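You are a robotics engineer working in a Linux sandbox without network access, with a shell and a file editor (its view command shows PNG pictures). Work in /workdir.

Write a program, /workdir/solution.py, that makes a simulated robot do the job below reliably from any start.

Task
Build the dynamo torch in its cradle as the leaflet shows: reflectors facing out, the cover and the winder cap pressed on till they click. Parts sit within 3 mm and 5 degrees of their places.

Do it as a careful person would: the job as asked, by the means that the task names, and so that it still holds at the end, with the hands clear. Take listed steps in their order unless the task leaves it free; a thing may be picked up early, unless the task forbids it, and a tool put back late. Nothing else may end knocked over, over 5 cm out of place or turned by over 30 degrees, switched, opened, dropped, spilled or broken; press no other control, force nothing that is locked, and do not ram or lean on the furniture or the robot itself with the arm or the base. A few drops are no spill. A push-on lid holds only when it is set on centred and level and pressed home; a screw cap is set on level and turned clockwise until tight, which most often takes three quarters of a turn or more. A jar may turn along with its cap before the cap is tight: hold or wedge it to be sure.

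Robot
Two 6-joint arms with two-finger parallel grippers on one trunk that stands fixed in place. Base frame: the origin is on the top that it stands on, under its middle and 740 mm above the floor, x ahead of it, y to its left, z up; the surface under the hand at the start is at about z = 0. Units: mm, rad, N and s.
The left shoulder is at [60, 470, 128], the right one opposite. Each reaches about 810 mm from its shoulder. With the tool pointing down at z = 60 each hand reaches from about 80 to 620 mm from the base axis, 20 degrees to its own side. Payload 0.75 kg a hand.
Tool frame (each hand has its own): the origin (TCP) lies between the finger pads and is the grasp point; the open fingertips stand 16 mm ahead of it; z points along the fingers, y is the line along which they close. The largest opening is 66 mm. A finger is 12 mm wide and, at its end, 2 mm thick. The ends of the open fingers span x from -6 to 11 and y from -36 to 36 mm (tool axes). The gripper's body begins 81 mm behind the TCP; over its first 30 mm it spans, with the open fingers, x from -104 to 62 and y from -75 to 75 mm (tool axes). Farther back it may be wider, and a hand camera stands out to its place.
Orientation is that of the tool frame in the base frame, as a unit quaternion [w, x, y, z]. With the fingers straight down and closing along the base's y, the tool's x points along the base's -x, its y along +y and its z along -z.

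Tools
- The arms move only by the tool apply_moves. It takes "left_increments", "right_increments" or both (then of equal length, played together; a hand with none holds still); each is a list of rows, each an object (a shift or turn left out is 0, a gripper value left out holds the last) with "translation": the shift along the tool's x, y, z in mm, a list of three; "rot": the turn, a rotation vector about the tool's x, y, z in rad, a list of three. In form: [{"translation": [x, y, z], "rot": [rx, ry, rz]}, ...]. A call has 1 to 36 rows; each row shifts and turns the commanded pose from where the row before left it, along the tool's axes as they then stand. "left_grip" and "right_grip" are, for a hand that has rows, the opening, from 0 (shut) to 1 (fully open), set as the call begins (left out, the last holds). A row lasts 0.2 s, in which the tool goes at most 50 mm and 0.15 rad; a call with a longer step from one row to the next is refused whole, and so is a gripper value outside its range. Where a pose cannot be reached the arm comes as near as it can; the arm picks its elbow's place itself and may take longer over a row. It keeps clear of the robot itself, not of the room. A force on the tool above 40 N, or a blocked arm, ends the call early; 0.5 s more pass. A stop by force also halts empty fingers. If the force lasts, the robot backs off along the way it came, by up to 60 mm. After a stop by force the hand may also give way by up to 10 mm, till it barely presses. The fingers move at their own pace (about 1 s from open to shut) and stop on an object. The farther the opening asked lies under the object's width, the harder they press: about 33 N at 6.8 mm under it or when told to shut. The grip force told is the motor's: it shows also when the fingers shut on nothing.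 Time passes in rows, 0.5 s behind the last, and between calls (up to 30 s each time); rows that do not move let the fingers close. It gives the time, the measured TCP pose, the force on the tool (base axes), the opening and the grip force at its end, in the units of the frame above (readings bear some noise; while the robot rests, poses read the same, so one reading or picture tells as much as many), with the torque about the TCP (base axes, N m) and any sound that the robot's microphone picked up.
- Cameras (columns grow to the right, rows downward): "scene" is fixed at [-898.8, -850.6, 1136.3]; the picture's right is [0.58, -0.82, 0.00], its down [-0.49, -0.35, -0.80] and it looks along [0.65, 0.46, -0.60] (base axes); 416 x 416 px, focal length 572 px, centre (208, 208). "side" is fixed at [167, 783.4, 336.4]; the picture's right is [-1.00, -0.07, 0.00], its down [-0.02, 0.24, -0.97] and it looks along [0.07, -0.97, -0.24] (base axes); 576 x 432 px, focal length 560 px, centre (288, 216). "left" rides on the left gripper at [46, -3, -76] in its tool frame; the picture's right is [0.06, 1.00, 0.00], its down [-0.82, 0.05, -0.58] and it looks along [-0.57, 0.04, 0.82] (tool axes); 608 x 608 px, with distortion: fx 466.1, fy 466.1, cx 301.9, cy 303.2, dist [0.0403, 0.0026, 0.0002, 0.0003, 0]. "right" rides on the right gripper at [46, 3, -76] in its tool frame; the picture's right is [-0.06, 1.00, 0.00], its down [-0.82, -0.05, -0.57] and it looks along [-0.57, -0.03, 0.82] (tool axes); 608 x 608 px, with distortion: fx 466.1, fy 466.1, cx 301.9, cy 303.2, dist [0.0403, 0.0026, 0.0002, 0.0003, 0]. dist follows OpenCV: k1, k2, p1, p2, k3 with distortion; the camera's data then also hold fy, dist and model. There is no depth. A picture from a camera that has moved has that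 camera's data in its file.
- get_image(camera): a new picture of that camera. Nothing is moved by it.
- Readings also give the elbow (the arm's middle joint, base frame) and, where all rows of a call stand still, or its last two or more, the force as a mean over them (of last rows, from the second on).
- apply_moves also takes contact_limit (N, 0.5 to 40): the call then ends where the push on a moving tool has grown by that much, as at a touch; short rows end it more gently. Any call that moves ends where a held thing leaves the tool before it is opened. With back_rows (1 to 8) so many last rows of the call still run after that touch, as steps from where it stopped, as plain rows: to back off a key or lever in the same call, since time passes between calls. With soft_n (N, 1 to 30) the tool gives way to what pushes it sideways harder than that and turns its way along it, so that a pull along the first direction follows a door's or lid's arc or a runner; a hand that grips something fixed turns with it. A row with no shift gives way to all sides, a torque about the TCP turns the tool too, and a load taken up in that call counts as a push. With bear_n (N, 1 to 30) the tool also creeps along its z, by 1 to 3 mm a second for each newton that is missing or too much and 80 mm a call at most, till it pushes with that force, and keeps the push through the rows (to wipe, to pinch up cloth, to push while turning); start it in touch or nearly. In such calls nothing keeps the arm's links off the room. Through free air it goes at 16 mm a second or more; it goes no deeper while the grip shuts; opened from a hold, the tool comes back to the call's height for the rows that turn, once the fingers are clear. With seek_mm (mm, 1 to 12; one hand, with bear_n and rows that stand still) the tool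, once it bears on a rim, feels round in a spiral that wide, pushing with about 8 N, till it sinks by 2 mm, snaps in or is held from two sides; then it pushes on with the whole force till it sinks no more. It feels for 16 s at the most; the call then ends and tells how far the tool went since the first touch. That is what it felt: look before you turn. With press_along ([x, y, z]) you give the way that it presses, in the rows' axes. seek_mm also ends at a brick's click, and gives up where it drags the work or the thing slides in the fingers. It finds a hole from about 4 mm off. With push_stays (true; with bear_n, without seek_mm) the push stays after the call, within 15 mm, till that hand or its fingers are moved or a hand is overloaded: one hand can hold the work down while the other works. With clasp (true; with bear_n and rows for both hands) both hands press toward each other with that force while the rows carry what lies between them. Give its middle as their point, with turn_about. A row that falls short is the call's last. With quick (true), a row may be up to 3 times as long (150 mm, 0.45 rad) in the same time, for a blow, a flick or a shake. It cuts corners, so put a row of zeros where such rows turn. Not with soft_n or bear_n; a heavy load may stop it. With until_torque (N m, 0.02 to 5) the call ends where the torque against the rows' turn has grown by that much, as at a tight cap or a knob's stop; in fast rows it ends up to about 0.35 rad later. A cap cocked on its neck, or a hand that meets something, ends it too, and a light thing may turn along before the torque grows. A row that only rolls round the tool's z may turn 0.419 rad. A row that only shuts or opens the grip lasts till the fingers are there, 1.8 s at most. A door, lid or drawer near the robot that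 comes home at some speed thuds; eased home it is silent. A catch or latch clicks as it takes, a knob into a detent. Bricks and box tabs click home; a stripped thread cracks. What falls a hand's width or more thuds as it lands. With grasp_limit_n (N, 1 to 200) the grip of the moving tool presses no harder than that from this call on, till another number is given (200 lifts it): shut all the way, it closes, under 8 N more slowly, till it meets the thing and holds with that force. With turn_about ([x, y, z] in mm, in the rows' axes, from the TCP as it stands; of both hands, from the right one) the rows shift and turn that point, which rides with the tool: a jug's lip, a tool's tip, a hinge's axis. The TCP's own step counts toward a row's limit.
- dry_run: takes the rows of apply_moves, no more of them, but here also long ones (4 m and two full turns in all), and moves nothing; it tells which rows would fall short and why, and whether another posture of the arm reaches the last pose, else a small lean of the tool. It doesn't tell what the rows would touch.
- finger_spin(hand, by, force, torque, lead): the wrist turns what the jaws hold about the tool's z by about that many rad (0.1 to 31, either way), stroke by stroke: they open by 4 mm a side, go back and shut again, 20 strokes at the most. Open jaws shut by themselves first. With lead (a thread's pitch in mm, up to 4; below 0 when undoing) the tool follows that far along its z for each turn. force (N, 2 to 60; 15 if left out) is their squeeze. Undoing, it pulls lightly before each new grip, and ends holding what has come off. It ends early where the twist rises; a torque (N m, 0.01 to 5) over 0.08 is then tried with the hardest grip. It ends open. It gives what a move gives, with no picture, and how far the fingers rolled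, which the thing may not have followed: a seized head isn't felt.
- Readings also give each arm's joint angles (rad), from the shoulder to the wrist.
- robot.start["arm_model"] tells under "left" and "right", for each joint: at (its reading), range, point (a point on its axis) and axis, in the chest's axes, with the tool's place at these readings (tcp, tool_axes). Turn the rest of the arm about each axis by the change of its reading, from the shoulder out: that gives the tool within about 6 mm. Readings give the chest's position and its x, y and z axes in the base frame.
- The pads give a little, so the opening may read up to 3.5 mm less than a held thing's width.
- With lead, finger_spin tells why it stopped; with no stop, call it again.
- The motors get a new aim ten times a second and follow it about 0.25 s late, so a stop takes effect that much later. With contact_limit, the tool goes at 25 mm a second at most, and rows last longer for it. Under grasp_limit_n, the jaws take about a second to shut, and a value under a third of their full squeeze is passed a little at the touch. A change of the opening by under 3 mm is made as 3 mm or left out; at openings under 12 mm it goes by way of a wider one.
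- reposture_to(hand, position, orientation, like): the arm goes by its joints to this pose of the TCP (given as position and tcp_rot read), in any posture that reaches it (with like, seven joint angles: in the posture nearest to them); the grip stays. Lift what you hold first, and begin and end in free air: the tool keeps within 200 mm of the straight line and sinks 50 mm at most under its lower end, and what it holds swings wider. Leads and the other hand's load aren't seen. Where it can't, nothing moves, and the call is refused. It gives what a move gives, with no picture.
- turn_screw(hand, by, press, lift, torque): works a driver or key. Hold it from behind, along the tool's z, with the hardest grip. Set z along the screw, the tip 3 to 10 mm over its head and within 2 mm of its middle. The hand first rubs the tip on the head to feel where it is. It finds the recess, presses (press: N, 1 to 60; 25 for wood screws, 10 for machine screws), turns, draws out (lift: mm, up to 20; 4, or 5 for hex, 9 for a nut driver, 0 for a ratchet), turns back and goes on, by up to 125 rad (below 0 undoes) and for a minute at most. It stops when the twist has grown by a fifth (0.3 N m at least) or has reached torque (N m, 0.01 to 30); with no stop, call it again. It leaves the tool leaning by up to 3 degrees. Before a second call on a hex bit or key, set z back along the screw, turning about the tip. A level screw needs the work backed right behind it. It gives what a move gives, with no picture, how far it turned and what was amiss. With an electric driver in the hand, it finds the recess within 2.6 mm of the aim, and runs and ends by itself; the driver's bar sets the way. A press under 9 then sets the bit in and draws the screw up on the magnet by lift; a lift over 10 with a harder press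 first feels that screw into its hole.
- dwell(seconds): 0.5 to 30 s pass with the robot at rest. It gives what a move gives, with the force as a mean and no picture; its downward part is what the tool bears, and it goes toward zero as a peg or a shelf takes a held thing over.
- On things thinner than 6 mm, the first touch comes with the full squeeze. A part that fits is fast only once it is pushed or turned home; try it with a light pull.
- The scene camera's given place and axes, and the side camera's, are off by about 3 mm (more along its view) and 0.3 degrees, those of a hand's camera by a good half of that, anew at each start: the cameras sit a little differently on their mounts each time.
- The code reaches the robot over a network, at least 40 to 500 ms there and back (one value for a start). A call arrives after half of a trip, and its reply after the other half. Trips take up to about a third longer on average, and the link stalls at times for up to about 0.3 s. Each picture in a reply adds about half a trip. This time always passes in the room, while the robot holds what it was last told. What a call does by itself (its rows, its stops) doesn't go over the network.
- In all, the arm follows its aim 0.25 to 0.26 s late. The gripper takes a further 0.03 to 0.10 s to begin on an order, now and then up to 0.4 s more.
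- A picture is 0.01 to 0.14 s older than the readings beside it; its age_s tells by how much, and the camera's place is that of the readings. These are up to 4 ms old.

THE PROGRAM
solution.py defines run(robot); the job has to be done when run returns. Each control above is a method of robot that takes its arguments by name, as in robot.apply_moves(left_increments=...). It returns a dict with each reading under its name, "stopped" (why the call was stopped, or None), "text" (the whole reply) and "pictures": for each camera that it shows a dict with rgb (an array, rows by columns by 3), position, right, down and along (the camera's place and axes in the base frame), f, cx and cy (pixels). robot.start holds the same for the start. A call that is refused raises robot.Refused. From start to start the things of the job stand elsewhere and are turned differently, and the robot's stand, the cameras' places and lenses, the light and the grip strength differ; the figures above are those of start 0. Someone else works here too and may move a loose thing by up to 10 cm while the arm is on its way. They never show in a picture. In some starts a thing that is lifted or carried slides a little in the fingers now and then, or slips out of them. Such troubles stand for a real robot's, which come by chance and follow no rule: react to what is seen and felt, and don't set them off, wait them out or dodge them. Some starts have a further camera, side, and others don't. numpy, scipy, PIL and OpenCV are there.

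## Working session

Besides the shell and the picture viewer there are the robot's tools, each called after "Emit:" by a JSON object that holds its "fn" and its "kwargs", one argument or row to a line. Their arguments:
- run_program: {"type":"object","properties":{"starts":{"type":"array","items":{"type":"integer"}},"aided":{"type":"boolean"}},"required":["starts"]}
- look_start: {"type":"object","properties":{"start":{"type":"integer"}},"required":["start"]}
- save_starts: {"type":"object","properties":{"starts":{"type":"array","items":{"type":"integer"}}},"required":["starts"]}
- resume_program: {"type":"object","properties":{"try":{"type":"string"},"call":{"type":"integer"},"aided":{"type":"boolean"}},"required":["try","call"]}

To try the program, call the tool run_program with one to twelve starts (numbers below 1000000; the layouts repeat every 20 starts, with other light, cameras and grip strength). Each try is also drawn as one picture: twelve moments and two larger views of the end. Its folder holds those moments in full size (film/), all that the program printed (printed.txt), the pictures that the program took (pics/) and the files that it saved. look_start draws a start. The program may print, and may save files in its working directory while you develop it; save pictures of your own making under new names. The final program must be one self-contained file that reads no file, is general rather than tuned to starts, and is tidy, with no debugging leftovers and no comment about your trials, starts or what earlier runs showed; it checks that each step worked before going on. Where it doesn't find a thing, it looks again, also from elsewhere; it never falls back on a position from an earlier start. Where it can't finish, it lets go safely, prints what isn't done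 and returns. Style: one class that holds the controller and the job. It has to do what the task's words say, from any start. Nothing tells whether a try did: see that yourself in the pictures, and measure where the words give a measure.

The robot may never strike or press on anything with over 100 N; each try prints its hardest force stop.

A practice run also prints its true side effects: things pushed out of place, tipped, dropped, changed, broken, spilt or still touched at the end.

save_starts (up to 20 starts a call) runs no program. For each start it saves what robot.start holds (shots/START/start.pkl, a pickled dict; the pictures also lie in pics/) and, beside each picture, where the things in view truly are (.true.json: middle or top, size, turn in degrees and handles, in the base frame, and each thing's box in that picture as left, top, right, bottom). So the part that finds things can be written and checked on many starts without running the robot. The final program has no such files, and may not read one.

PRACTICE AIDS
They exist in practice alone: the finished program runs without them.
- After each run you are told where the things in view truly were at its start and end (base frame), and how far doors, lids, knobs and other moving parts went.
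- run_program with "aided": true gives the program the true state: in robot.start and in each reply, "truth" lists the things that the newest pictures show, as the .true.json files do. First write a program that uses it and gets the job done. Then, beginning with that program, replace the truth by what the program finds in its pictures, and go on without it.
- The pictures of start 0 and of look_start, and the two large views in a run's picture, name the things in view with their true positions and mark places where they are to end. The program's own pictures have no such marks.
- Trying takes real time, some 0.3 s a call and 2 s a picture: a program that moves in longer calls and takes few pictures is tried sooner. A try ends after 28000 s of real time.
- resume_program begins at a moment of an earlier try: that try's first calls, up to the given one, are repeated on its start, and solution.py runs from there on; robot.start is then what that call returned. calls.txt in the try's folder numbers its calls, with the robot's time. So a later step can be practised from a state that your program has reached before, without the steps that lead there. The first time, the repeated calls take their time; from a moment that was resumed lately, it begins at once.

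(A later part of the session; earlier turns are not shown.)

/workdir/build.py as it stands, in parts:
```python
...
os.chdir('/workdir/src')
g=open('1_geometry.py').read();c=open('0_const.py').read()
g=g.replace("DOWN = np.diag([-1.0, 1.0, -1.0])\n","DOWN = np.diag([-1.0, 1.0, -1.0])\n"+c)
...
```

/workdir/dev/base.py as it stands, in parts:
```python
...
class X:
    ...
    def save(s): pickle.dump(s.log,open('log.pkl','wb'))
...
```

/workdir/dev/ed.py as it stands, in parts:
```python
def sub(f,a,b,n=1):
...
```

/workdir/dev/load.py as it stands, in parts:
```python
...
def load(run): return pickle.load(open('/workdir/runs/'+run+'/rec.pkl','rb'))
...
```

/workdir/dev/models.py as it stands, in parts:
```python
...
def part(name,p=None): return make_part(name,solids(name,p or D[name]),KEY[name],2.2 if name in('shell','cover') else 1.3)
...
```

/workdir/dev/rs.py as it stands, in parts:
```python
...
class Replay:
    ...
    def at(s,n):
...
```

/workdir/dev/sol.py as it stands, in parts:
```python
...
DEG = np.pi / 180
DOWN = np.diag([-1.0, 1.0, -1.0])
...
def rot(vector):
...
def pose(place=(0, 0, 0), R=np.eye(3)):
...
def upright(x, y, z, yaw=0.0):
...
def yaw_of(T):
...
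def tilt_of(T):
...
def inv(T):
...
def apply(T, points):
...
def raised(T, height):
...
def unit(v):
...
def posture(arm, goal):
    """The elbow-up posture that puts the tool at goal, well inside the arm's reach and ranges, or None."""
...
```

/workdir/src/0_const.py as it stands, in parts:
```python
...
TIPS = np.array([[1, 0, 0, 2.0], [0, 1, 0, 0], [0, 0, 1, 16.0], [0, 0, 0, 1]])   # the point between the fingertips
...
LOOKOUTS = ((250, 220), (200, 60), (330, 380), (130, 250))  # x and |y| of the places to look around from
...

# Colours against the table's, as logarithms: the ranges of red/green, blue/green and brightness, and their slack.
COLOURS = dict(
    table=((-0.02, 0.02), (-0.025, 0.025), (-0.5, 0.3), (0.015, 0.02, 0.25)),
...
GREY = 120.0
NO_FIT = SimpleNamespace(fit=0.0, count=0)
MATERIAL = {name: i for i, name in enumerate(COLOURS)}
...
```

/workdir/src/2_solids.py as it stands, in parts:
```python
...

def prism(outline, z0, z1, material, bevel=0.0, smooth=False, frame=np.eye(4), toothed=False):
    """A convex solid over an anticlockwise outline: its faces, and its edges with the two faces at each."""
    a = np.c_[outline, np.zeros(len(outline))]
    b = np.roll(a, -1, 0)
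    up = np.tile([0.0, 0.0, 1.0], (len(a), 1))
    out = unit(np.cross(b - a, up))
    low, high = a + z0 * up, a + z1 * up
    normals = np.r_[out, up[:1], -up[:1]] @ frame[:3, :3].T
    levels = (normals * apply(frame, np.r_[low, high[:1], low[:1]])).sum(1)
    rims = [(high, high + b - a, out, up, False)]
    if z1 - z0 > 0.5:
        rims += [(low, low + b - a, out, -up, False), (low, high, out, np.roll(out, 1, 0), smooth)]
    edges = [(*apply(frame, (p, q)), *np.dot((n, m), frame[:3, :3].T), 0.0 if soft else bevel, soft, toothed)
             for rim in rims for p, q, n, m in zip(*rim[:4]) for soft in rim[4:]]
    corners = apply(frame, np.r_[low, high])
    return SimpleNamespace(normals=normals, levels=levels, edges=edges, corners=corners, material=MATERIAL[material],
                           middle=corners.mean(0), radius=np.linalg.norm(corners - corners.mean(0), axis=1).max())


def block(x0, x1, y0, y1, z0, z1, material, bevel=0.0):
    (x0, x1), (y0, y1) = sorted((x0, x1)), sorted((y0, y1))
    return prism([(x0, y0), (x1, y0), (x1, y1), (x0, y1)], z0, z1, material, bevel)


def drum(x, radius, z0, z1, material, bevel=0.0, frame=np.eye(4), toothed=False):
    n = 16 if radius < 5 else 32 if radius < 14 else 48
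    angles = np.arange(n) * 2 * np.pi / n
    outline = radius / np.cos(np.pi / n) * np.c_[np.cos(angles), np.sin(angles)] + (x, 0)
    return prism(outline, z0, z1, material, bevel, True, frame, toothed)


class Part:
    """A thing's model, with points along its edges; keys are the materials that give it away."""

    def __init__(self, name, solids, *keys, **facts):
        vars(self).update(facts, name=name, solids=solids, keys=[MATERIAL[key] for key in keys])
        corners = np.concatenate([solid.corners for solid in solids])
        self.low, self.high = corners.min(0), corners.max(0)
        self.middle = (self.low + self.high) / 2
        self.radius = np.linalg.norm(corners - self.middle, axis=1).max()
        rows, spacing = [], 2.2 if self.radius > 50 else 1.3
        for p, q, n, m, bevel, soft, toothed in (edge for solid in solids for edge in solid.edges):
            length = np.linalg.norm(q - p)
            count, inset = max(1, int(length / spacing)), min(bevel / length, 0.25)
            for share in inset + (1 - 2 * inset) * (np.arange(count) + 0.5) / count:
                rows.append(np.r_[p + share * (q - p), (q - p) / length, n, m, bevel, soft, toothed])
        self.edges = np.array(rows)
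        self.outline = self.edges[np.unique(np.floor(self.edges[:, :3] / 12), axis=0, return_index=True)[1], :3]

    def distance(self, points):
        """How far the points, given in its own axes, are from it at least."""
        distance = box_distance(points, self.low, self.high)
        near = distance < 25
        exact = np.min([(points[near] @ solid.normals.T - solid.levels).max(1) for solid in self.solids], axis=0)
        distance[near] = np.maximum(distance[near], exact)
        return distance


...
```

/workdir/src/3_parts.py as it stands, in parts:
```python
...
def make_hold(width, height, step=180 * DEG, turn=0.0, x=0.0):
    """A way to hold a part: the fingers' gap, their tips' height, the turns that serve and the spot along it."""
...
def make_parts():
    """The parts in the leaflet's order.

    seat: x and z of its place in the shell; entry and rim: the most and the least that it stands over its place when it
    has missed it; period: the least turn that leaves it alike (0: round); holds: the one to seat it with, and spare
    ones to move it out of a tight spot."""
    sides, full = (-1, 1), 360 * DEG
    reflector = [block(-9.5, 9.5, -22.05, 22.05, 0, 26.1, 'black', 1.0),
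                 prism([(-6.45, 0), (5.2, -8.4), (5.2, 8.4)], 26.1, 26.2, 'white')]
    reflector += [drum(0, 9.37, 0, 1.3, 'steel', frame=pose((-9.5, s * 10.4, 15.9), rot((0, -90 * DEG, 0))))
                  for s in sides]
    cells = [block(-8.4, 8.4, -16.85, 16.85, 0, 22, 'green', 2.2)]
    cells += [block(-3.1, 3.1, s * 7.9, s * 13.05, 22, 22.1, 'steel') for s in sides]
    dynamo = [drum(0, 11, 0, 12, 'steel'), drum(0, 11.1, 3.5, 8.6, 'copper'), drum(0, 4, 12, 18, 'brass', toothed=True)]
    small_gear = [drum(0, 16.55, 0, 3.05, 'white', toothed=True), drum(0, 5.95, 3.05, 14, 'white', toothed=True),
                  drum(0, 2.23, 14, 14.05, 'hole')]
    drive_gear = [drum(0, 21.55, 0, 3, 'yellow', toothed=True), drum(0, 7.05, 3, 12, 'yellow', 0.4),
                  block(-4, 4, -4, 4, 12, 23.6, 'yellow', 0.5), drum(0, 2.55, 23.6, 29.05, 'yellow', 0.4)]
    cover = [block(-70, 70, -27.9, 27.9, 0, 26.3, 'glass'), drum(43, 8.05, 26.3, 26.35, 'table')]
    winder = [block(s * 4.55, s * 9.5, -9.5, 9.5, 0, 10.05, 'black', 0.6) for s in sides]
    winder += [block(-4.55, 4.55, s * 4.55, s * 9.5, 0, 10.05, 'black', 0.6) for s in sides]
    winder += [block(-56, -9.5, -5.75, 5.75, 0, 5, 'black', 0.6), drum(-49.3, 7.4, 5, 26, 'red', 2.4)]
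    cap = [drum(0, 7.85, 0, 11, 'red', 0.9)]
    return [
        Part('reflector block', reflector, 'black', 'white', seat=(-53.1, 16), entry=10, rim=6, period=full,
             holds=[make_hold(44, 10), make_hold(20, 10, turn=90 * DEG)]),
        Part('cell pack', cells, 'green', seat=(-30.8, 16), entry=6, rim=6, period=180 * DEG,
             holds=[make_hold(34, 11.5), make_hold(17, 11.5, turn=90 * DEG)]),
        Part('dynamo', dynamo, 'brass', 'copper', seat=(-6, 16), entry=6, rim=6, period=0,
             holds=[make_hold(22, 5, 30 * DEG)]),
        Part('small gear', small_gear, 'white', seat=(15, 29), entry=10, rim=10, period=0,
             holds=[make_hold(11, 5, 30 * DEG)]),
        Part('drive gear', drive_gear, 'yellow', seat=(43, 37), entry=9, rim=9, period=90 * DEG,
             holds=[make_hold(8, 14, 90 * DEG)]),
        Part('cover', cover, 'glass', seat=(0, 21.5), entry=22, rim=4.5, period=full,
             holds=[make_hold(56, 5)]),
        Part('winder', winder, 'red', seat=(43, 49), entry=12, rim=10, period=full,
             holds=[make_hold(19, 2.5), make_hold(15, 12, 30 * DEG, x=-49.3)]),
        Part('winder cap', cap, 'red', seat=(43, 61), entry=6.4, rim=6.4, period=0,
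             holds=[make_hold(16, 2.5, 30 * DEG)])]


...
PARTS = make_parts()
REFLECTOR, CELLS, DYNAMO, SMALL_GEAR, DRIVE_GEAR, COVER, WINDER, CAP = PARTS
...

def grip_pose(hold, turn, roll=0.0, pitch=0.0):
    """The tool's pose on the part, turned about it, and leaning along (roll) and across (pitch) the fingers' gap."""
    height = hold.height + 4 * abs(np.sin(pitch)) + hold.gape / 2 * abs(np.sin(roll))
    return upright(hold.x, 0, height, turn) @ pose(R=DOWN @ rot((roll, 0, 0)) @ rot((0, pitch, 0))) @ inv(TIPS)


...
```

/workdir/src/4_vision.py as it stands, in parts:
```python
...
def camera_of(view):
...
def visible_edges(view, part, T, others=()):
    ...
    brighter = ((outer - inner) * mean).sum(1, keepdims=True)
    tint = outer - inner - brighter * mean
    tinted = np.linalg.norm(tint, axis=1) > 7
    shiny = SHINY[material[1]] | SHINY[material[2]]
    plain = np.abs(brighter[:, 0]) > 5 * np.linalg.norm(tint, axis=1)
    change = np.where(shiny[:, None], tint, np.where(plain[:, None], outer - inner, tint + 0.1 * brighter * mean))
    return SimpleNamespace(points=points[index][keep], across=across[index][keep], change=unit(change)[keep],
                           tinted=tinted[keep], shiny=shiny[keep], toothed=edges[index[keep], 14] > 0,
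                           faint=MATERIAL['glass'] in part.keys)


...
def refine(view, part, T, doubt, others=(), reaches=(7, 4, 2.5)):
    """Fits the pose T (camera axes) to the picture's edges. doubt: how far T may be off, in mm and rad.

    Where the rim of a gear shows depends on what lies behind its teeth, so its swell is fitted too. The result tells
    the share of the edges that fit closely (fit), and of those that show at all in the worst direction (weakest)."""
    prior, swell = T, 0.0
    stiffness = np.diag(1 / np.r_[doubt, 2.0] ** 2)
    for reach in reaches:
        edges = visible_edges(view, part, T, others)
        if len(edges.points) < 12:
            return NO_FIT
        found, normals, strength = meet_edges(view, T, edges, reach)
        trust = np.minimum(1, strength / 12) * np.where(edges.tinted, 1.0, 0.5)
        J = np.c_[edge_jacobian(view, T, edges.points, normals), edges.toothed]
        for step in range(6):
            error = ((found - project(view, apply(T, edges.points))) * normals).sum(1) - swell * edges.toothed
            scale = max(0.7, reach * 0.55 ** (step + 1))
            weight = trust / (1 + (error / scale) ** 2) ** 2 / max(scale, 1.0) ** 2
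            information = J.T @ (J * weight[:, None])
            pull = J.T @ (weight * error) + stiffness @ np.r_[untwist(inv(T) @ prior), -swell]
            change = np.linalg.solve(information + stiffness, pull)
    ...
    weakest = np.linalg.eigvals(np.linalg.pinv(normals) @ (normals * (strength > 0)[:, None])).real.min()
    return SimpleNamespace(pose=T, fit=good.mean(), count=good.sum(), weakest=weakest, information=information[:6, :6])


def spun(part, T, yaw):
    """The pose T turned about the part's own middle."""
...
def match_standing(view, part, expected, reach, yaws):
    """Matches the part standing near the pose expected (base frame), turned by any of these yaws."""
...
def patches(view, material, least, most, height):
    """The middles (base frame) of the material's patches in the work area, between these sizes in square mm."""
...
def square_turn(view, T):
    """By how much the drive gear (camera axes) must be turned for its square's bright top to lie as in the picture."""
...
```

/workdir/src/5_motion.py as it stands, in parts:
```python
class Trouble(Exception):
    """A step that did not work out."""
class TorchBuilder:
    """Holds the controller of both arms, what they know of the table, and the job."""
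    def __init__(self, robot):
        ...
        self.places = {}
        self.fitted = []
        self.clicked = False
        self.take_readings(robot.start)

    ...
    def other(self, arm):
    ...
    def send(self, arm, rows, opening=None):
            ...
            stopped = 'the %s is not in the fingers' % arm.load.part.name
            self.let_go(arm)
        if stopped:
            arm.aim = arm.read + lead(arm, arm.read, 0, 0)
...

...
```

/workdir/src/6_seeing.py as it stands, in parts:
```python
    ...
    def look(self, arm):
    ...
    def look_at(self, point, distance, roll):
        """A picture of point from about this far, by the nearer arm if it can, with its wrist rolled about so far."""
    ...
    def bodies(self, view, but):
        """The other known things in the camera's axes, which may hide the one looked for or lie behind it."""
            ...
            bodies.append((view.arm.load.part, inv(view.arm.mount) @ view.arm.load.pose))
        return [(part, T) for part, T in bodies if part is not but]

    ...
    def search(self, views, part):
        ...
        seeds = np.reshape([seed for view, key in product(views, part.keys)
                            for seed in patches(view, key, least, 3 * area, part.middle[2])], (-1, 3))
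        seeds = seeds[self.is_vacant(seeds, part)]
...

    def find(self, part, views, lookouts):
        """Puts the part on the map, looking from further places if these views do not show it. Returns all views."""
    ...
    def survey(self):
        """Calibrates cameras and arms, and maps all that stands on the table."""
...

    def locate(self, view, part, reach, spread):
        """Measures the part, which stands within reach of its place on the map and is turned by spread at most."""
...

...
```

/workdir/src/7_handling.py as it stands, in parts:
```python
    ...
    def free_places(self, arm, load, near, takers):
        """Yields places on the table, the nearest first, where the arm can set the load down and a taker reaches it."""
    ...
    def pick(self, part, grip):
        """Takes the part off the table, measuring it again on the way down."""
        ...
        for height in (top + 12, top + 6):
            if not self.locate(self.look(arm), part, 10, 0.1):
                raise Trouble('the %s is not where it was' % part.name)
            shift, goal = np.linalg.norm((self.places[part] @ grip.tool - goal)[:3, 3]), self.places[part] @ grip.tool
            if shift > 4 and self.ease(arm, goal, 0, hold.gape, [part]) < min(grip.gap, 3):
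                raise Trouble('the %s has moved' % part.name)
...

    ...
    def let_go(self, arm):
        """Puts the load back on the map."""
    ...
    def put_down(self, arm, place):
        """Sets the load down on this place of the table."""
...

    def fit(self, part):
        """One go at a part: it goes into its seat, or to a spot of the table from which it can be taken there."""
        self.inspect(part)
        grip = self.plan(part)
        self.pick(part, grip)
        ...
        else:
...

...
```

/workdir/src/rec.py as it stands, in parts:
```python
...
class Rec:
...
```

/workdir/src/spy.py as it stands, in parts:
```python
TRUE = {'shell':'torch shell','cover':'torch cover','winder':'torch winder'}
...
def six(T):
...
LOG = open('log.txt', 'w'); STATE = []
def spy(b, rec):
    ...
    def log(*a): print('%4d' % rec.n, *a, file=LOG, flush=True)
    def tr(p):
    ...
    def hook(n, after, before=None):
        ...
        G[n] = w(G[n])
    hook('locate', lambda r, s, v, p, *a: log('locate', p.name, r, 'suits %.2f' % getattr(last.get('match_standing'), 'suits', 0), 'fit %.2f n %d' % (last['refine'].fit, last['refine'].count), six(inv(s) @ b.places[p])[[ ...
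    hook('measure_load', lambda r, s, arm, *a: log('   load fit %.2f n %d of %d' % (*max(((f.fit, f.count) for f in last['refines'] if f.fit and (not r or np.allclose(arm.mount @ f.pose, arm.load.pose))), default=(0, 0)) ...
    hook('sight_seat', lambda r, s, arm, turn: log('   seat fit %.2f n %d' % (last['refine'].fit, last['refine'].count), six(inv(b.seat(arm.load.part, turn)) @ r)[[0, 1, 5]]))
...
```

Emit:
{"fn": "run_program", "kwargs": {
  "starts": [776828,814655,990196,262157,681498,55379,767713,400247],
  "aided": false
}}

```text
start 776828: the program ran to its end; ended at 596 s after 395 calls; force stops 0; side effects: none; picture: runs/027_start776828/film.png
truly, at the start (base frame, mm): reflector block middle [147.0, -56.0, 13.0], turned -161.0 degrees; cell pack middle [342.0, 193.0, 11.0], turned 179.0 degrees; dynamo middle [117.0, 230.0, 9.0], turned -149.0 degrees; small gear middle [361.0, 128.0, 7.0], turned -77.0 degrees; drive gear middle [122.0, 29.0, 15.0], turned -75.0 degrees; torch winder middle [371.0, 53.0, 13.0], turned -85.0 degrees; torch cover middle [240.0, -228.0, 13.0], turned -154.0 degrees; winder cap middle [231.0, 237.0, 6.0], turned -69.0 degrees; torch shell middle [256.0, 89.0, 29.0], turned -82.0 degrees; leaflet middle [533.0, 7.0, 133.0], turned -78.0 degrees
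truly, at the end (base frame, mm): reflector block middle [250.0, 143.0, 29.0], turned -82.0 degrees; cell pack middle [253.0, 120.0, 27.0], turned 98.0 degrees; dynamo middle [256.0, 96.0, 25.0], turned -49.0 degrees; small gear middle [259.0, 75.0, 36.0], turned -69.0 degrees; drive gear middle [262.0, 47.0, 52.0], turned 5.0 degrees; torch winder middle [259.0, 70.0, 62.0], turned -82.0 degrees; torch cover middle [257.0, 90.0, 35.0], turned -82.0 degrees; winder cap middle [262.0, 47.0, 67.0], turned 29.0 degrees; parts bin middle [616.0, -407.0, 63.0], turned 8.0 degrees; torch shell middle [257.0, 90.0, 29.0], turned -82.0 degrees
The torch is built.
time 595.7 395 fitted 8

start 814655: the program ran to its end; ended at 513 s after 377 calls; force stops 0; side effects: none; picture: runs/027_start814655/film.png
truly, at the start (base frame, mm): reflector block middle [370.0, -183.0, 13.0], turned 49.0 degrees; cell pack middle [326.0, 123.0, 11.0], turned 154.0 degrees; dynamo middle [207.0, -6.0, 9.0], turned -148.0 degrees; small gear middle [130.0, -96.0, 7.0], turned 25.0 degrees; drive gear middle [330.0, -241.0, 15.0], turned 166.0 degrees; torch winder middle [276.0, -324.0, 13.0], turned 52.0 degrees; torch cover middle [152.0, -226.0, 13.0], turned 95.0 degrees; winder cap middle [421.0, -203.0, 6.0], turned -98.0 degrees; insulating tape middle [660.0, 323.0, 10.0], turned -101.0 degrees; leaflet middle [563.0, -183.0, 133.0], turned -99.0 degrees; torch shell middle [274.0, -153.0, 29.0], turned -101.0 degrees; parts bin middle [458.0, -738.0, 63.0], turned -11.0 degrees
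truly, at the end (base frame, mm): reflector block middle [285.0, -100.0, 29.0], turned -101.0 degrees; cell pack middle [280.0, -123.0, 27.0], turned -101.0 degrees; dynamo middle [276.0, -147.0, 25.0], turned 112.0 degrees; small gear middle [272.0, -167.0, 36.0], turned -76.0 degrees; drive gear middle [266.0, -195.0, 52.0], turned -101.0 degrees; torch winder middle [271.0, -172.0, 62.0], turned -101.0 degrees; torch cover middle [274.0, -153.0, 35.0], turned -100.0 degrees; winder cap middle [266.0, -195.0, 67.0], turned 13.0 degrees; torch shell middle [274.0, -153.0, 29.0], turned -101.0 degrees; parts bin middle [458.0, -738.0, 63.0], turned -11.0 degrees; leaflet middle [563.0, -183.0, 133.0], turned -99.0 degrees; insulating tape middle [660.0, 323.0, 10.0], turned -101.0 degrees
The torch is built.
time 512.6 377 fitted 8

start 990196: the program ran to its end; ended at 664 s after 467 calls; force stops 0; side effects: none; picture: runs/027_start990196/film.png
truly, at the start (base frame, mm): reflector block middle [422.0, 30.0, 13.0], turned -67.0 degrees; cell pack middle [119.0, 349.0, 11.0], turned -2.0 degrees; dynamo middle [151.0, 141.0, 9.0], turned 110.0 degrees; small gear middle [460.0, 414.0, 7.0], turned 159.0 degrees; drive gear middle [260.0, 293.0, 15.0], turned 110.0 degrees; torch winder middle [266.0, -106.0, 13.0], turned -11.0 degrees; torch cover middle [377.0, -144.0, 13.0], turned -75.0 degrees; winder cap middle [398.0, -20.0, 6.0], turned -36.0 degrees; torch shell middle [331.0, 116.0, 29.0], turned -80.0 degrees; leaflet middle [609.0, 152.0, 133.0], turned -82.0 degrees
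truly, at the end (base frame, mm): reflector block middle [322.0, 168.0, 29.0], turned -80.0 degrees; cell pack middle [325.0, 146.0, 27.0], turned 100.0 degrees; dynamo middle [330.0, 121.0, 25.0], turned -147.0 degrees; small gear middle [334.0, 100.0, 36.0], turned -101.0 degrees; drive gear middle [339.0, 72.0, 52.0], turned -170.0 degrees; torch winder middle [335.0, 96.0, 62.0], turned -80.0 degrees; torch cover middle [331.0, 115.0, 35.0], turned -80.0 degrees; winder cap middle [339.0, 72.0, 67.0], turned 66.0 degrees; torch shell middle [331.0, 115.0, 29.0], turned -80.0 degrees; insulating tape middle [519.0, 699.0, 10.0], turned -80.0 degrees; leaflet middle [609.0, 152.0, 133.0], turned -82.0 degrees
Setback: the winder is not where it was.
The torch is built.
time 664.4 467 fitted 8

start 262157: the program ran to its end; ended at 634 s after 441 calls; force stops 0; side effects: none; picture: runs/027_start262157/film.png
truly, at the start (base frame, mm): reflector block middle [94.0, 244.0, 13.0], turned -86.0 degrees; cell pack middle [56.0, 114.0, 11.0], turned -123.0 degrees; dynamo middle [146.0, 335.0, 9.0], turned 84.0 degrees; small gear middle [299.0, 300.0, 7.0], turned 141.0 degrees; drive gear middle [111.0, 174.0, 15.0], turned -22.0 degrees; torch winder middle [90.0, -102.0, 13.0], turned 53.0 degrees; torch cover middle [317.0, -141.0, 13.0], turned 86.0 degrees; winder cap middle [66.0, 48.0, 6.0], turned 90.0 degrees; parts bin middle [638.0, -362.0, 63.0], turned 13.0 degrees; leaflet middle [482.0, 188.0, 133.0], turned -79.0 degrees; torch shell middle [235.0, 100.0, 29.0], turned -77.0 degrees; insulating tape middle [398.0, 691.0, 10.0], turned -77.0 degrees
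truly, at the end (base frame, mm): reflector block middle [224.0, 151.0, 29.0], turned -77.0 degrees; cell pack middle [229.0, 129.0, 27.0], turned -77.0 degrees; dynamo middle [235.0, 105.0, 25.0], turned -177.0 degrees; small gear middle [239.0, 85.0, 36.0], turned -177.0 degrees; drive gear middle [246.0, 57.0, 52.0], turned 104.0 degrees; torch winder middle [240.0, 80.0, 62.0], turned -76.0 degrees; torch cover middle [236.0, 99.0, 35.0], turned -77.0 degrees; winder cap middle [246.0, 57.0, 67.0], turned -16.0 degrees; leaflet middle [482.0, 188.0, 133.0], turned -79.0 degrees; parts bin middle [638.0, -362.0, 63.0], turned 13.0 degrees; torch shell middle [236.0, 99.0, 29.0], turned -77.0 degrees
The torch is built.
time 634.3 441 fitted 8

start 681498: the program ran to its end; ended at 539 s after 397 calls; force stops 0; side effects: none; picture: runs/027_start681498/film.png
truly, at the start (base frame, mm): reflector block middle [414.0, 77.0, 13.0], turned -18.0 degrees; cell pack middle [34.0, 165.0, 11.0], turned 135.0 degrees; dynamo middle [398.0, -43.0, 9.0], turned 95.0 degrees; small gear middle [309.0, 207.0, 7.0], turned -60.0 degrees; drive gear middle [87.0, -1.0, 15.0], turned 20.0 degrees; torch winder middle [237.0, -130.0, 13.0], turned 17.0 degrees; torch cover middle [343.0, -195.0, 13.0], turned -92.0 degrees; winder cap middle [177.0, 152.0, 6.0], turned -52.0 degrees; torch shell middle [294.0, 31.0, 29.0], turned -84.0 degrees; leaflet middle [569.0, 79.0, 133.0], turned -82.0 degrees
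truly, at the end (base frame, mm): reflector block middle [288.0, 85.0, 29.0], turned -84.0 degrees; cell pack middle [291.0, 61.0, 27.0], turned 96.0 degrees; dynamo middle [294.0, 37.0, 25.0], turned 11.0 degrees; small gear middle [296.0, 16.0, 36.0], turned 35.0 degrees; drive gear middle [299.0, -12.0, 52.0], turned -85.0 degrees; torch winder middle [297.0, 12.0, 62.0], turned -85.0 degrees; torch cover middle [294.0, 31.0, 35.0], turned -84.0 degrees; winder cap middle [299.0, -12.0, 67.0], turned 43.0 degrees; parts bin middle [635.0, -478.0, 63.0], turned 6.0 degrees
The torch is built.
time 539.1 397 fitted 8

start 55379: the program ran to its end; ended at 690 s after 441 calls; force stops 0; side effects: none; picture: runs/027_start55379/film.png
truly, at the start (base frame, mm): reflector block middle [238.0, 233.0, 13.0], turned -86.0 degrees; cell pack middle [241.0, 82.0, 11.0], turned 50.0 degrees; dynamo middle [193.0, 15.0, 9.0], turned -129.0 degrees; small gear middle [282.0, 451.0, 7.0], turned 23.0 degrees; drive gear middle [284.0, -166.0, 15.0], turned 53.0 degrees; torch winder middle [418.0, 46.0, 13.0], turned -40.0 degrees; torch cover middle [418.0, -172.0, 13.0], turned 52.0 degrees; winder cap middle [98.0, 59.0, 6.0], turned 161.0 degrees; torch shell middle [320.0, 88.0, 29.0], turned -85.0 degrees; leaflet middle [571.0, 161.0, 133.0], turned -83.0 degrees
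truly, at the end (base frame, mm): reflector block middle [315.0, 142.0, 29.0], turned -84.0 degrees; cell pack middle [317.0, 118.0, 27.0], turned -85.0 degrees; dynamo middle [319.0, 94.0, 25.0], turned -33.0 degrees; small gear middle [322.0, 73.0, 36.0], turned 118.0 degrees; drive gear middle [324.0, 45.0, 52.0], turned -175.0 degrees; torch winder middle [322.0, 69.0, 62.0], turned -85.0 degrees; torch cover middle [320.0, 88.0, 35.0], turned -85.0 degrees; winder cap middle [324.0, 45.0, 67.0], turned -140.0 degrees; insulating tape middle [558.0, 652.0, 10.0], turned -85.0 degrees; torch shell middle [320.0, 88.0, 29.0], turned -85.0 degrees; leaflet middle [571.0, 161.0, 133.0], turned -83.0 degrees; parts bin middle [659.0, -423.0, 63.0], turned 5.0 degrees
   STOPPED 294 apply_moves stopped in row 8 (right hand): the held thing left the tool; the commanded pose is now the measured one
Setback: the right arm was stopped: the cover is not in the fingers.
The torch is built.
time 690.3 441 fitted 8

start 767713: the program ran to its end; ended at 781 s after 465 calls; force stops 0; side effects: none; picture: runs/027_start767713/film.png
truly, at the start (base frame, mm): reflector block middle [171.0, 377.0, 13.0], turned 6.0 degrees; cell pack middle [126.0, 98.0, 11.0], turned 154.0 degrees; dynamo middle [-3.0, 168.0, 9.0], turned -162.0 degrees; small gear middle [149.0, 22.0, 7.0], turned -45.0 degrees; drive gear middle [341.0, 15.0, 15.0], turned -9.0 degrees; torch winder middle [118.0, -89.0, 13.0], turned -168.0 degrees; torch cover middle [314.0, -212.0, 13.0], turned -110.0 degrees; winder cap middle [308.0, 116.0, 6.0], turned -127.0 degrees; torch shell middle [251.0, -12.0, 29.0], turned -79.0 degrees; leaflet middle [530.0, 23.0, 133.0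], turned -77.0 degrees; insulating tape middle [433.0, 574.0, 10.0], turned -79.0 degrees
truly, at the end (base frame, mm): reflector block middle [241.0, 41.0, 29.0], turned -79.0 degrees; cell pack middle [246.0, 19.0, 27.0], turned 101.0 degrees; dynamo middle [250.0, -6.0, 25.0], turned -65.0 degrees; small gear middle [254.0, -26.0, 36.0], turned -124.0 degrees; drive gear middle [260.0, -53.0, 52.0], turned -79.0 degrees; torch winder middle [255.0, -29.0, 62.0], turned -79.0 degrees; torch cover middle [251.0, -11.0, 35.0], turned -79.0 degrees; winder cap middle [260.0, -53.0, 67.0], turned 25.0 degrees; parts bin middle [639.0, -487.0, 63.0], turned 11.0 degrees
   STOPPED 372 apply_moves stopped in row 27 (left hand): the held thing left the tool; the commanded pose is now the measured one
Setback: the left arm was stopped: the winder cap is not in the fingers.
The torch is built.
time 781.2 465 fitted 8

start 400247: the program ran to its end; ended at 552 s after 367 calls; force stops 0; side effects: none; picture: runs/027_start400247/film.png
truly, at the start (base frame, mm): reflector block middle [347.0, 214.0, 13.0], turned 8.0 degrees; cell pack middle [76.0, 95.0, 11.0], turned -35.0 degrees; dynamo middle [276.0, 190.0, 9.0], turned 148.0 degrees; small gear middle [99.0, -4.0, 7.0], turned 42.0 degrees; drive gear middle [347.0, 9.0, 15.0], turned 109.0 degrees; torch winder middle [366.0, -306.0, 13.0], turned -59.0 degrees; torch cover middle [29.0, -154.0, 13.0], turned -26.0 degrees; winder cap middle [272.0, -144.0, 6.0], turned -79.0 degrees; leaflet middle [494.0, 25.0, 133.0], turned -92.0 degrees; torch shell middle [216.0, 0.0, 29.0], turned -92.0 degrees
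truly, at the end (base frame, mm): reflector block middle [218.0, 54.0, 29.0], turned -92.0 degrees; cell pack middle [218.0, 32.0, 27.0], turned 88.0 degrees; dynamo middle [216.0, 6.0, 25.0], turned -131.0 degrees; small gear middle [216.0, -15.0, 36.0], turned -55.0 degrees; drive gear middle [215.0, -43.0, 52.0], turned -91.0 degrees; torch winder middle [216.0, -19.0, 62.0], turned -91.0 degrees; torch cover middle [216.0, 0.0, 35.0], turned -92.0 degrees; winder cap middle [215.0, -43.0, 67.0], turned -170.0 degrees; parts bin middle [489.0, -549.0, 63.0], turned -2.0 degrees; insulating tape middle [522.0, 531.0, 10.0], turned -92.0 degrees
The torch is built.
time 552.3 367 fitted 8
```

```bash
cd /workdir && for r in 027_start55379 027_start767713; do grep -B5 -A12 'STOPPED' runs/$r/log.txt | cut -c1-140; done; cat > dev/t13.py <<'E'
import sys,pickle,numpy as np
for a in sys.argv[1:]:
    d=pickle.load(open('/workdir/runs/'+a+'/rec.pkl','rb'))
    for i,(name,kw,r) in enumerate(d['calls']):
        if isinstance(r,dict) and 'left the tool' in str(r.get('stopped')):
            h='left' if 'left_increments' in kw else 'right';print(a)
            for j in range(i-5,i+1):
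                name,kw,r=d['calls'][j];print('  ',j+1,name,len(kw.get(h+'_increments',[])),r.get('time'),r.get(h+'_position'),r.get(h+'_opening'),r.get(h+'_grip_force'),r.get('heard'))
E
python3 dev/t13.py 027_start55379 027_start767713 026_start883387 024_start99948
```

```text
 281 locate cover True suits 0.95 fit 1.00 n 128 [ 2.42 -1.14  0.07 -7.45] [ 420.58 -168.66    0.07] 53 
 281 == plan cover right gap 18 hold 0 lean 0 [200. -60.]
 284 locate cover True suits 0.97 fit 0.96 n 150 [ 0.18 -0.19 -0.6   0.04] [ 420.84 -168.63   -0.53] 53 
 286 locate cover True suits 0.95 fit 0.91 n 142 [ 0.04 -0.48 -0.21  0.05] [ 421.25 -168.9    -0.74] 53 
 291    load fit 0.73 n 94 of 15 [ 2.45 -0.17 21.  ] [-0.03  0.18  0.1 ] open 54.7
 294 !!    STOPPED 294 apply_moves stopped in row 8 (right hand): the held thing left the tool; the commanded pose is now the measured one
 294 !! Setback: the right arm was stopped: the cover is not in the fingers.
 297 locate cover False suits 0.77 fit 0.08 n 12 [0. 0. 0. 0.] [310.39 -96.07   0.  ] 26 
 303 find cover 3 [ 355.28 -116.32] 30 
 306 locate cover True suits 0.93 fit 0.50 n 108 [-1.37 -0.37 -0.72  2.37] [ 354.28 -117.32   -0.72] 32 
 306 == plan cover right gap 18 hold 0 lean 0 [200. -60.]
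 309 locate cover True suits 0.95 fit 0.94 n 147 [ 0.53 -0.81 -0.23  0.12] [ 355.17 -117.72   -0.94] 32 
 311 locate cover True suits 0.94 fit 0.92 n 144 [-0.09 -0.18  0.1  -0.02] [ 355.19 -117.92   -0.84] 32 
 316    load fit 0.77 n 99 of 15 [ 2.11 -0.19 20.43] [-0.14 -0.1  -0.07] open 54.7
 320    load fit 0.77 n 99 of 4 [ 1.92 -0.18 20.56] [-0.23 -0.09 -0.1 ] open 54.7
 325    lower [0 0] from [ 0.88 -0.12  3.62] to [ 0.51  0.65 -1.58] 
 326    load fit 0.75 n 97 of 4 [ 1.83 -0.19 20.46] [-0.21 -0.11 -0.06] open 54.7
 332 locate cover True suits 0.94 fit 0.52 n 98 [-1.55  1.43 -1.68 -1.23] [198.84 -57.94  -1.68] -1 
 358 locate winder cap True suits 0.95 fit 0.90 n 56 [ 0.24  0.46 -0.39 -0.  ] [309.83 115.18  -0.39] 0 
 358 == plan winder cap left gap 18 hold 0 lean 0 
 361 locate winder cap True suits 0.95 fit 0.93 n 42 [-0.47 -0.89  0.19  0.  ] [309.36 114.29  -0.2 ] 0 
 363 locate winder cap True suits 0.94 fit 0.94 n 58 [ 0.14 -0.14 -0.46  0.  ] [309.5  114.15  -0.66] 0 
 369    load fit 0.91 n 21 of 15 [ 1.91  0.08 18.15] [ 0.01 -0.19  0.  ] open 14.5
 372 !!    STOPPED 372 apply_moves stopped in row 27 (left hand): the held thing left the tool; the commanded pose is now the measured one
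 372 !! Setback: the left arm was stopped: the winder cap is not in the fingers.
 376 locate winder cap False suits 0.43 fit 0.00 n 0 [0. 0. 0. 0.] [298.18  15.06   0.  ] 108 
 426 find winder cap 17 [267.76 225.45] 0 
 431 locate winder cap True suits 0.96 fit 0.95 n 59 [-1.14 -0.11 -0.23 -0.  ] [266.62 225.34  -0.23] 0 
 431 == plan winder cap left gap 18 hold 0 lean 0 
 434 locate winder cap True suits 0.96 fit 0.92 n 57 [ 0.08 -0.26 -0.15  0.  ] [266.7  225.08  -0.39] 0 
 436 locate winder cap True suits 0.96 fit 0.90 n 56 [-0.19 -0.15 -0.09 -0.  ] [266.51 224.93  -0.48] 0 
 441    load fit 1.00 n 23 of 15 [ 1.56  0.05 18.04] [ 0.02 -0.1   0.  ] open 14.5
 445    load fit 0.86 n 19 of 4 [ 1.72  0.01 17.57] [ 0.01 -0.05  0.  ] open 14.5
 445    seat fit 0.84 n 47 [-0.18 -0.47  0.01]
 454    lower [0. 0.] from [ 0.21 -0.77  8.13] to [-0.42 -0.24  0.57] 
 455    load fit 0.86 n 19 of 4 [ 1.95  0.06 17.19] [0.01 0.16 0.  ] open 14.5
027_start55379
   289 apply_moves 5 456.5 [420.2, -174.7, 21.7] 65.9 0.1 None
   290 apply_moves 1 458.2 [420.3, -174.7, 21.5] 54.7 32.8 None
   291 get_image 0 None None None None None
   292 apply_moves 4 460.7 [418.6, -175.0, 38.4] 54.7 32.5 None
   293 reposture_to 0 461.6 [418.3, -175.1, 38.5] 54.7 33.3 None
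   294 apply_moves 14 464.5 [311.2, -102.1, 75.3] 0.0 25.6 None
027_start767713
   367 apply_moves 1 622.2 [311.4, 118.2, 20.1] 33.9 0.0 None
   368 apply_moves 1 623.6 [311.3, 117.5, 19.8] 14.5 33.1 None
   369 get_image 0 None None None None None
   370 apply_moves 4 626.0 [311.6, 117.9, 37.8] 14.5 33.5 None
   371 reposture_to 0 627.1 [311.9, 116.9, 37.9] 14.5 32.5 None
   372 apply_moves 30 634.0 [298.0, 21.2, 111.7] 0.0 25.4 None
026_start883387
   289 apply_moves 5 445.8 [29.7, -156.5, 21.0] 66.1 0.2 None
   290 apply_moves 1 447.4 [29.4, -156.9, 20.3] 54.9 32.6 None
   291 get_image 0 None None None None None
   292 apply_moves 4 449.4 [29.7, -157.9, 40.0] 54.9 33.0 None
   293 reposture_to 0 450.3 [29.8, -158.2, 40.0] 54.9 32.4 None
   294 apply_moves 18 452.7 [69.8, -152.0, 116.2] 0.0 16.4 None
024_start99948
   298 apply_moves 2 452.4 [281.8, -117.9, 41.2] 55.1 33.1 None
   299 apply_moves 3 453.6 [281.8, -117.8, 41.3] 55.1 33.2 None
   300 apply_moves 3 454.9 [281.8, -117.7, 41.3] 55.1 32.6 None
   301 apply_moves 1 455.8 [281.8, -117.6, 41.3] 55.1 33.1 None
   302 reposture_to 0 456.7 [281.8, -117.6, 41.4] 55.1 33.4 None
   303 apply_moves 6 459.0 [319.5, -160.4, 57.9] 0.0 25.7 None
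```

```bash
cd /workdir/dev && python3 - <<'E'
from ed import sub
V='4_vision.py';S='6_seeing.py';P='3_parts.py';H='7_handling.py';M='5_motion.py';O='2_solids.py'
s=open('../src/'+O).read()
sub(O,s[s.index('def prism'):s.index('def block')],'''def prism(outline, z0, z1, material, bevel=0.0, smooth=False, toothed=False):
    """A convex solid over an anticlockwise outline: its faces, and its edges with the two faces at each."""
    a = np.c_[outline, np.zeros(len(outline))]
    b = np.roll(a, -1, 0)
    up = np.tile([0.0, 0.0, 1.0], (len(a), 1))
    out = unit(np.cross(b - a, up))
    low, high = a + z0 * up, a + z1 * up
    normals, corners = np.r_[out, up[:1], -up[:1]], np.r_[low, high]
    rims = [(high, high + b - a, out, up, False)]
    if z1 - z0 > 0.5:
        rims += [(low, low + b - a, out, -up, False), (low, high, out, np.roll(out, 1, 0), smooth)]
    edges = [(*edge, 0.0 if soft else bevel, soft, toothed) for *rim, soft in rims for edge in zip(*rim)]
    return SimpleNamespace(
        normals=normals, levels=(normals * np.r_[low, high[:1], low[:1]]).sum(1), edges=edges, corners=corners,
        middle=corners.mean(0), radius=np.linalg.norm(corners - corners.mean(0), axis=1).max(),
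        material=MATERIAL[material])


def moved(solid, T):
    normals = solid.normals @ T[:3, :3].T
    edges = [(*apply(T, (p, q)), *np.dot((n, m), T[:3, :3].T), *kind) for p, q, n, m, *kind in solid.edges]
    return SimpleNamespace(
        normals=normals, levels=solid.levels + normals @ T[:3, 3], edges=edges, corners=apply(T, solid.corners),
        middle=apply(T, solid.middle), radius=solid.radius, material=solid.material)


''')
sub(O,"bevel=0.0, frame=np.eye(4), toothed=False):","bevel=0.0, toothed=False):")
sub(O,"bevel, True, frame, toothed)","bevel, True, toothed)")
sub(O,'''keys are the materials that give it away."""''','''keys are the materials that give it away.

    A thing that has fallen over gets another model of the same name, which counts as the same thing."""''')
sub(O,"keys=[MATERIAL[key] for key in keys])","keys=keys)")
sub(O,'''    def distance(self, points):''','''    def __eq__(self, other):
        return isinstance(other, Part) and self.name == other.name

    def __hash__(self):
        return hash(self.name)

    def distance(self, points):''')
sub(V,"faint=MATERIAL['glass'] in part.keys","faint='glass' in part.keys")
sub(S,"patches(view, key, least","patches(view, MATERIAL[key], least")
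sub(S,"if part is not but]","if part != but]")
sub(P,"""drum(0, 9.37, 0, 1.3, 'steel', frame=pose((-9.5, s * 10.4, 15.9), rot((0, -90 * DEG, 0))))""","""moved(drum(0, 9.37, 0, 1.3, 'steel'), pose((-9.5, s * 10.4, 15.9), rot((0, -90 * DEG, 0))))""")
sub(P,'''ones to move it out of a tight spot."""''','''ones to move it out of a tight spot; falls: the angles in degrees at which it can lie when it has fallen over;
    waist: where it is held to stand it up again."""''')
for a,b in (("make_hold(20, 10, turn=90 * DEG)])",",\n             falls=(90, -90, 180), waist=make_hold(44, 13))"),
 ("make_hold(17, 11.5, turn=90 * DEG)])",",\n             falls=(90, 180), waist=make_hold(34, 11))"),
 ("make_hold(22, 5, 30 * DEG)])",", falls=(90, 139, 180), waist=make_hold(22, 6))"),
 ("make_hold(11, 5, 30 * DEG)])",", falls=(134, 180), waist=make_hold(33, 1.5))"),
 ("make_hold(8, 14, 90 * DEG)])",", falls=(126,), waist=make_hold(43, 1.5))"),
 ("make_hold(56, 5)])",", falls=())"),
 ("make_hold(15, 12, 30 * DEG, x=-49.3)])",",\n             falls=(90, -90), waist=make_hold(15, 17, turn=90 * DEG, x=-49.3))"),
 ("make_hold(16, 2.5, 30 * DEG)])",", falls=(90, 180), waist=make_hold(16, 5.5))")):
    sub(P,a,a[:-1]+b)
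sub(P,"cap = [drum(0, 7.85, 0, 11, 'red', 0.9)]","cap = [drum(0, 7.85, 0, 11, 'red', 0.9), moved(drum(0, 3, 0, 0.02, 'groove'), pose(R=DOWN))]")
sub(P,'''def grip_pose(''','''def tipped(part, angle):
    """The model of the part when it is tipped over by this angle: its waist over the origin, its top towards x."""
    waist = upright(part.waist.x, 0, part.waist.height, part.waist.turns[int(angle < 0)])
    frame = pose(R=rot((0, abs(angle), 0))) @ inv(waist)
    height = -min(apply(frame, solid.corners)[:, 2].min() for solid in part.solids)
    frame, hold = raised(frame, height), make_hold(part.waist.width, max(height - 8, 2.5), 360 * DEG, x=-3)
    return Part(part.name, [moved(solid, frame) for solid in part.solids], *part.keys,
                period=360 * DEG, holds=[hold], angle=angle, frame=frame)


def grip_pose(''')
sub(M,"        self.fitted = []\n","        self.fitted = []\n        self.dropped = set()\n")
sub(M,"            self.let_go(arm)\n","            self.dropped.add(arm.load.part)\n            self.let_go(arm)\n")
s=open('../src/'+S).read()
sub(S,s[s.index('    def locate'):],'''    def locate(self, view, part, expected, reach, spread):
        """Measures the part, which stands within reach of the place expected and is turned by spread at most.

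        Returns the fit with the part's place, or None."""
        spread = min(spread, part.period / 2) * (part is not DRIVE_GEAR)
        yaws = np.linspace(-spread, spread, 2 * int(spread / 0.15) + 1)
        rough = match_standing(view, part, raised(expected, -expected[2, 3]), reach, yaws)
        if rough is not None:
            rough = match_standing(view, part, rough.place, 4, (0, -0.1, -0.05, 0.05, 0.1) if spread else (0,))
        if rough is None or rough.suits < 0.35:
            return None
        camera, others = camera_of(view), self.bodies(view, part)
        doubt = (4, 4, 1.2, 0.012, 0.012, 0.1 if spread else 0.001)
        fit = max((refine(view, part, inv(camera) @ spun(part, rough.place, yaw), doubt, others, (9, 6, 4, 2.5))
                   for yaw in (0, -0.035, 0.035, np.pi) if abs(yaw) <= spread), key=lambda fit: fit.surplus)
        if fit.fit < 0.45 or fit.weakest < 0.35:
            return None
        place, turn = camera @ fit.pose, square_turn(view, fit.pose) if part is DRIVE_GEAR else 0
        return SimpleNamespace(**vars(fit), part=part, place=upright(*place[:3, 3], yaw_of(place) + turn))

    def inspect(self, part):
        """Makes sure from close by where the part is and which way round, and searches for it if it has gone.

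        Returns the model that suits it: its own, or a tipped one if it has fallen over."""
        models = [part] + [tipped(part, fall * DEG) for fall in part.falls if part in self.dropped]
        middle = apply(self.places[part], part.middle)
        for attempt, roll in enumerate((0, 1, -1, 2)):
            view = self.look_at(middle, 170 + part.radius / 2, roll)
            fits = [self.locate(view, model, pose(middle - model.middle), 25, np.pi) for model in models]
            fit = max(filter(None, fits), key=lambda fit: fit.surplus, default=None)
            if fit is None:
                views = [view] + [self.look_at(middle, 330, wide) for wide in (-1.5, 1.5)] if attempt < 2 else []
                self.find(part, views, LOOKOUTS[attempt // 2:])
                middle = apply(self.places[part], part.middle)
            else:
                self.places[part], aim, middle = fit.place, middle, apply(fit.place, fit.part.middle)
                if np.linalg.norm(middle - aim) < 15:
                    return fit.part
        raise Trouble('the %s cannot be made out' % part.name)
''')
sub(V,'''    return SimpleNamespace(pose=T, fit=good.mean(), count=good.sum(), weakest=weakest, information=information[:6, :6])
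''','''    return SimpleNamespace(pose=T, fit=good.mean(), count=good.sum(), surplus=good.sum() - 2 * (~good).sum(),
                           weakest=weakest, information=information[:6, :6])
''')
sub(V,'''that show at all in the worst direction (weakest)."""''','''that show at all in the worst direction (weakest).
    Its surplus of fitting edges over the others serves to choose between models."""''')
sub('0_const.py',"fit=0.0, count=0)","fit=0.0, count=0, surplus=-np.inf)")
sub('0_const.py',"\n# Colours against","TIPPING_LEANS = np.array([35, 25, 12, 0]) * DEG             # the hand's leans to take a fallen part with\nRIGHTING_LEAN = 45 * DEG                                    # and its lean the other way to set it down with\n\n# Colours against")
sub(H,'''            if not self.locate(self.look(arm), part, 10, 0.1):
                raise Trouble('the %s is not where it was' % part.name)
            shift, goal = np.linalg.norm((self.places[part] @ grip.tool - goal)[:3, 3]), self.places[part] @ grip.tool
''','''            fit = self.locate(self.look(arm), part, self.places[part], 10, 0.1)
            if fit is None:
                raise Trouble('the %s is not where it was' % part.name)
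            shift = np.linalg.norm((fit.place @ grip.tool - goal)[:3, 3])
            self.places[part], goal = fit.place, fit.place @ grip.tool
''')
sub(H,'''    def fit(self, part):
        """One go at a part: it goes into its seat, or to a spot of the table from which it can be taken there."""
        self.inspect(part)
''','''    def stand_up(self, part, fallen):
        """Takes the fallen part with the hand leaning one way, and sets it down with the hand leaning the other."""
        place = self.places[part]
        for lean in TIPPING_LEANS:
            righted = tipped(part, np.sign(fallen.angle) * (abs(fallen.angle) - lean - RIGHTING_LEAN))
            change = fallen.frame @ inv(righted.frame)
            grips = [grip for arm in self.arms for grip in self.grips(arm, fallen, place, fallen.holds, [(0, lean)])]
            for grip in sorted(grips, key=lambda grip: -grip.merit):
                arm, load = grip.arm, SimpleNamespace(part=righted, hold=righted.holds[0], pose=grip.held @ change)
                onward = next(self.free_places(arm, load, place[:3, 3], [arm]), None)
                if onward is not None:
                    self.pick(fallen, grip)
                    load.pose, arm.load = arm.load.pose @ change, load
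                    return self.put_down(arm, onward)
        raise Trouble('no arm can stand the %s up' % part.name)

    def fit(self, part):
        """One go at a part: it goes into its seat, or is set on the table so that it can be taken there."""
        model = self.inspect(part)
        if model is not part:
            return self.stand_up(part, model)
''')
# dev tails
s=open('../src/spy.py').read();a=s.index("    hook('locate'");b=s.index("    hook('measure_load'")
sub('spy.py',s[a:b],'''    hook('locate', lambda r, s, v, p, T, *a: log('locate', p.name, r is not None, 'suits %.2f' % getattr(last.get('match_standing'), 'suits', 0), *(('fit %.2f n %d' % (r.fit, r.count), six(inv(T) @ r.place)[[0, 1, 2, 5]], r.place[:3, 3], round(yaw_of(r.place) / DEG), 'w %.2f s %d' % (r.weakest, r.surplus)) if r else ()), tr(p), 'tip %d' % round(p.angle / DEG) if hasattr(p, 'angle') else ''))
''')
E
cat > ../src/topple.py <<'E'
import random
def run(robot):
    rec = Rec(robot); b = TorchBuilder(rec); spy(b, rec)
    rng = random.Random(str(rec.start['left_position']) + str(rec.start['left_ft_force']))
    def tilt(p): return rec.truth[TRUE.get(p.name, p.name)].get('tilt')
    try:
        b.survey()
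        for p in PARTS:
            if not p.falls: continue
            def over():
                m = b.inspect(p)
                if m is p:
                    m = tipped(p, rng.choice([-1e-4, 1e-4])); b.places[p] = b.places[p] @ inv(m.frame)
                b.dropped.add(p)
                flip = upright(0, 0, 0, np.pi); t0 = tipped
                def t1(p, a, m=m):
                    f = pose(R=rot((0, abs(a) - 3, 0))) @ flip @ m.frame; f[0, 3] -= apply(f, (p.waist.x, 0, p.waist.height))[0]
                    f = raised(f, -min(apply(f, s.corners)[:, 2].min() for s in p.solids))
                    return Part(p.name, [moved(s, f) for s in p.solids], *p.keys, period=2 * np.pi, holds=m.holds, angle=3, frame=f)
                b.places[p] = b.places[p] @ flip
                globals()['tipped'] = t1
                try: b.stand_up(p, t1(p, 3))
                finally: globals()['tipped'] = t0
            for _ in range(rng.choice([1, 2])): b.attempt(b.empty_hands, over)
            steps = []
            def up():
                m = b.inspect(p); steps.append((round(getattr(m, 'angle', 0) / DEG), tilt(p)))
                if m is not p: b.stand_up(p, m)
            for _ in range(6):
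                b.attempt(b.empty_hands, up)
                if steps and steps[-1][0] == 0: break
            print(p.name, steps)
    except Exception: traceback.print_exc(); traceback.print_exc(file=LOG)
    print('time', b.reply['time'], rec.n); rec.save(STATE); LOG.close()
E
cd .. && python3 build.py rec spy topple && cd dev && cat > t14.py <<'E'
from rs import *
R=Replay('027_start767713');b=R.b;v=R.at(431);b.leaflet=upright(440,40,0,-77*DEG)
for a in b.arms: a.read=posture(a,pose((290,np.sign(a.points[1][1])*440,230),DOWN))
b.pick=lambda m,g:(setattr(g.arm,'load',SimpleNamespace(pose=g.held)),print(g.arm.hand[0],round(tilt_of(g.tool)/DEG),end=' '))
def pd(arm,T): print(T[:2,3],round(yaw_of(T)/DEG),round(tilt_of(T@inv(arm.load.pose))/DEG),'tip z %.0f'%(T@inv(arm.load.pose)@TIPS)[2,3],end=' ');arm.load=None
b.put_down=pd
for xy in ((266,225),(130,-150),(430,-250),(130,60)):
  for yaw in range(0,360,90):
    b.places[CAP]=upright(*xy,0,yaw*DEG);t=time.time();print(xy,yaw,end=': ')
    try: b.stand_up(CAP,tipped(CAP,90*DEG))
    except Trouble as e: print(e,end=' ')
    print('%.1fs'%(time.time()-t))
E
python3 t14.py
```

```text
(266, 225) 0: l 25 [260. 220.] 30 45 tip z 4 0.0s
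(266, 225) 90: l 35 [260. 220.] 30 45 tip z 3 0.0s
(266, 225) 180: l 35 [260. 220.] 30 45 tip z 3 0.0s
(266, 225) 270: l 35 [260. 220.] 30 45 tip z 3 0.0s
(130, -150) 0: r 35 [ 140. -140.] 0 45 tip z 3 0.0s
(130, -150) 90: r 35 [ 140. -140.] 0 45 tip z 3 0.0s
(130, -150) 180: r 35 [ 140. -140.] 0 45 tip z 3 0.0s
(130, -150) 270: r 12 [ 140. -140.] 0 45 tip z 4 0.0s
(430, -250) 0: r 35 [ 440. -240.] 90 45 tip z 3 0.0s
(430, -250) 90: r 35 [ 440. -240.] 90 45 tip z 3 0.0s
(430, -250) 180: r 35 [ 440. -240.] 90 45 tip z 3 0.0s
(430, -250) 270: r 35 [ 440. -240.] 90 45 tip z 3 0.1s
(130, 60) 0: l 12 [120. 100.] -150 45 tip z 4 0.4s
(130, 60) 90: l 25 [120. 100.] -150 45 tip z 4 0.3s
(130, 60) 180: l 0 [120. 100.] -150 45 tip z 4 0.4s
(130, 60) 270: l 35 [120. 100.] -150 45 tip z 3 0.3s
```

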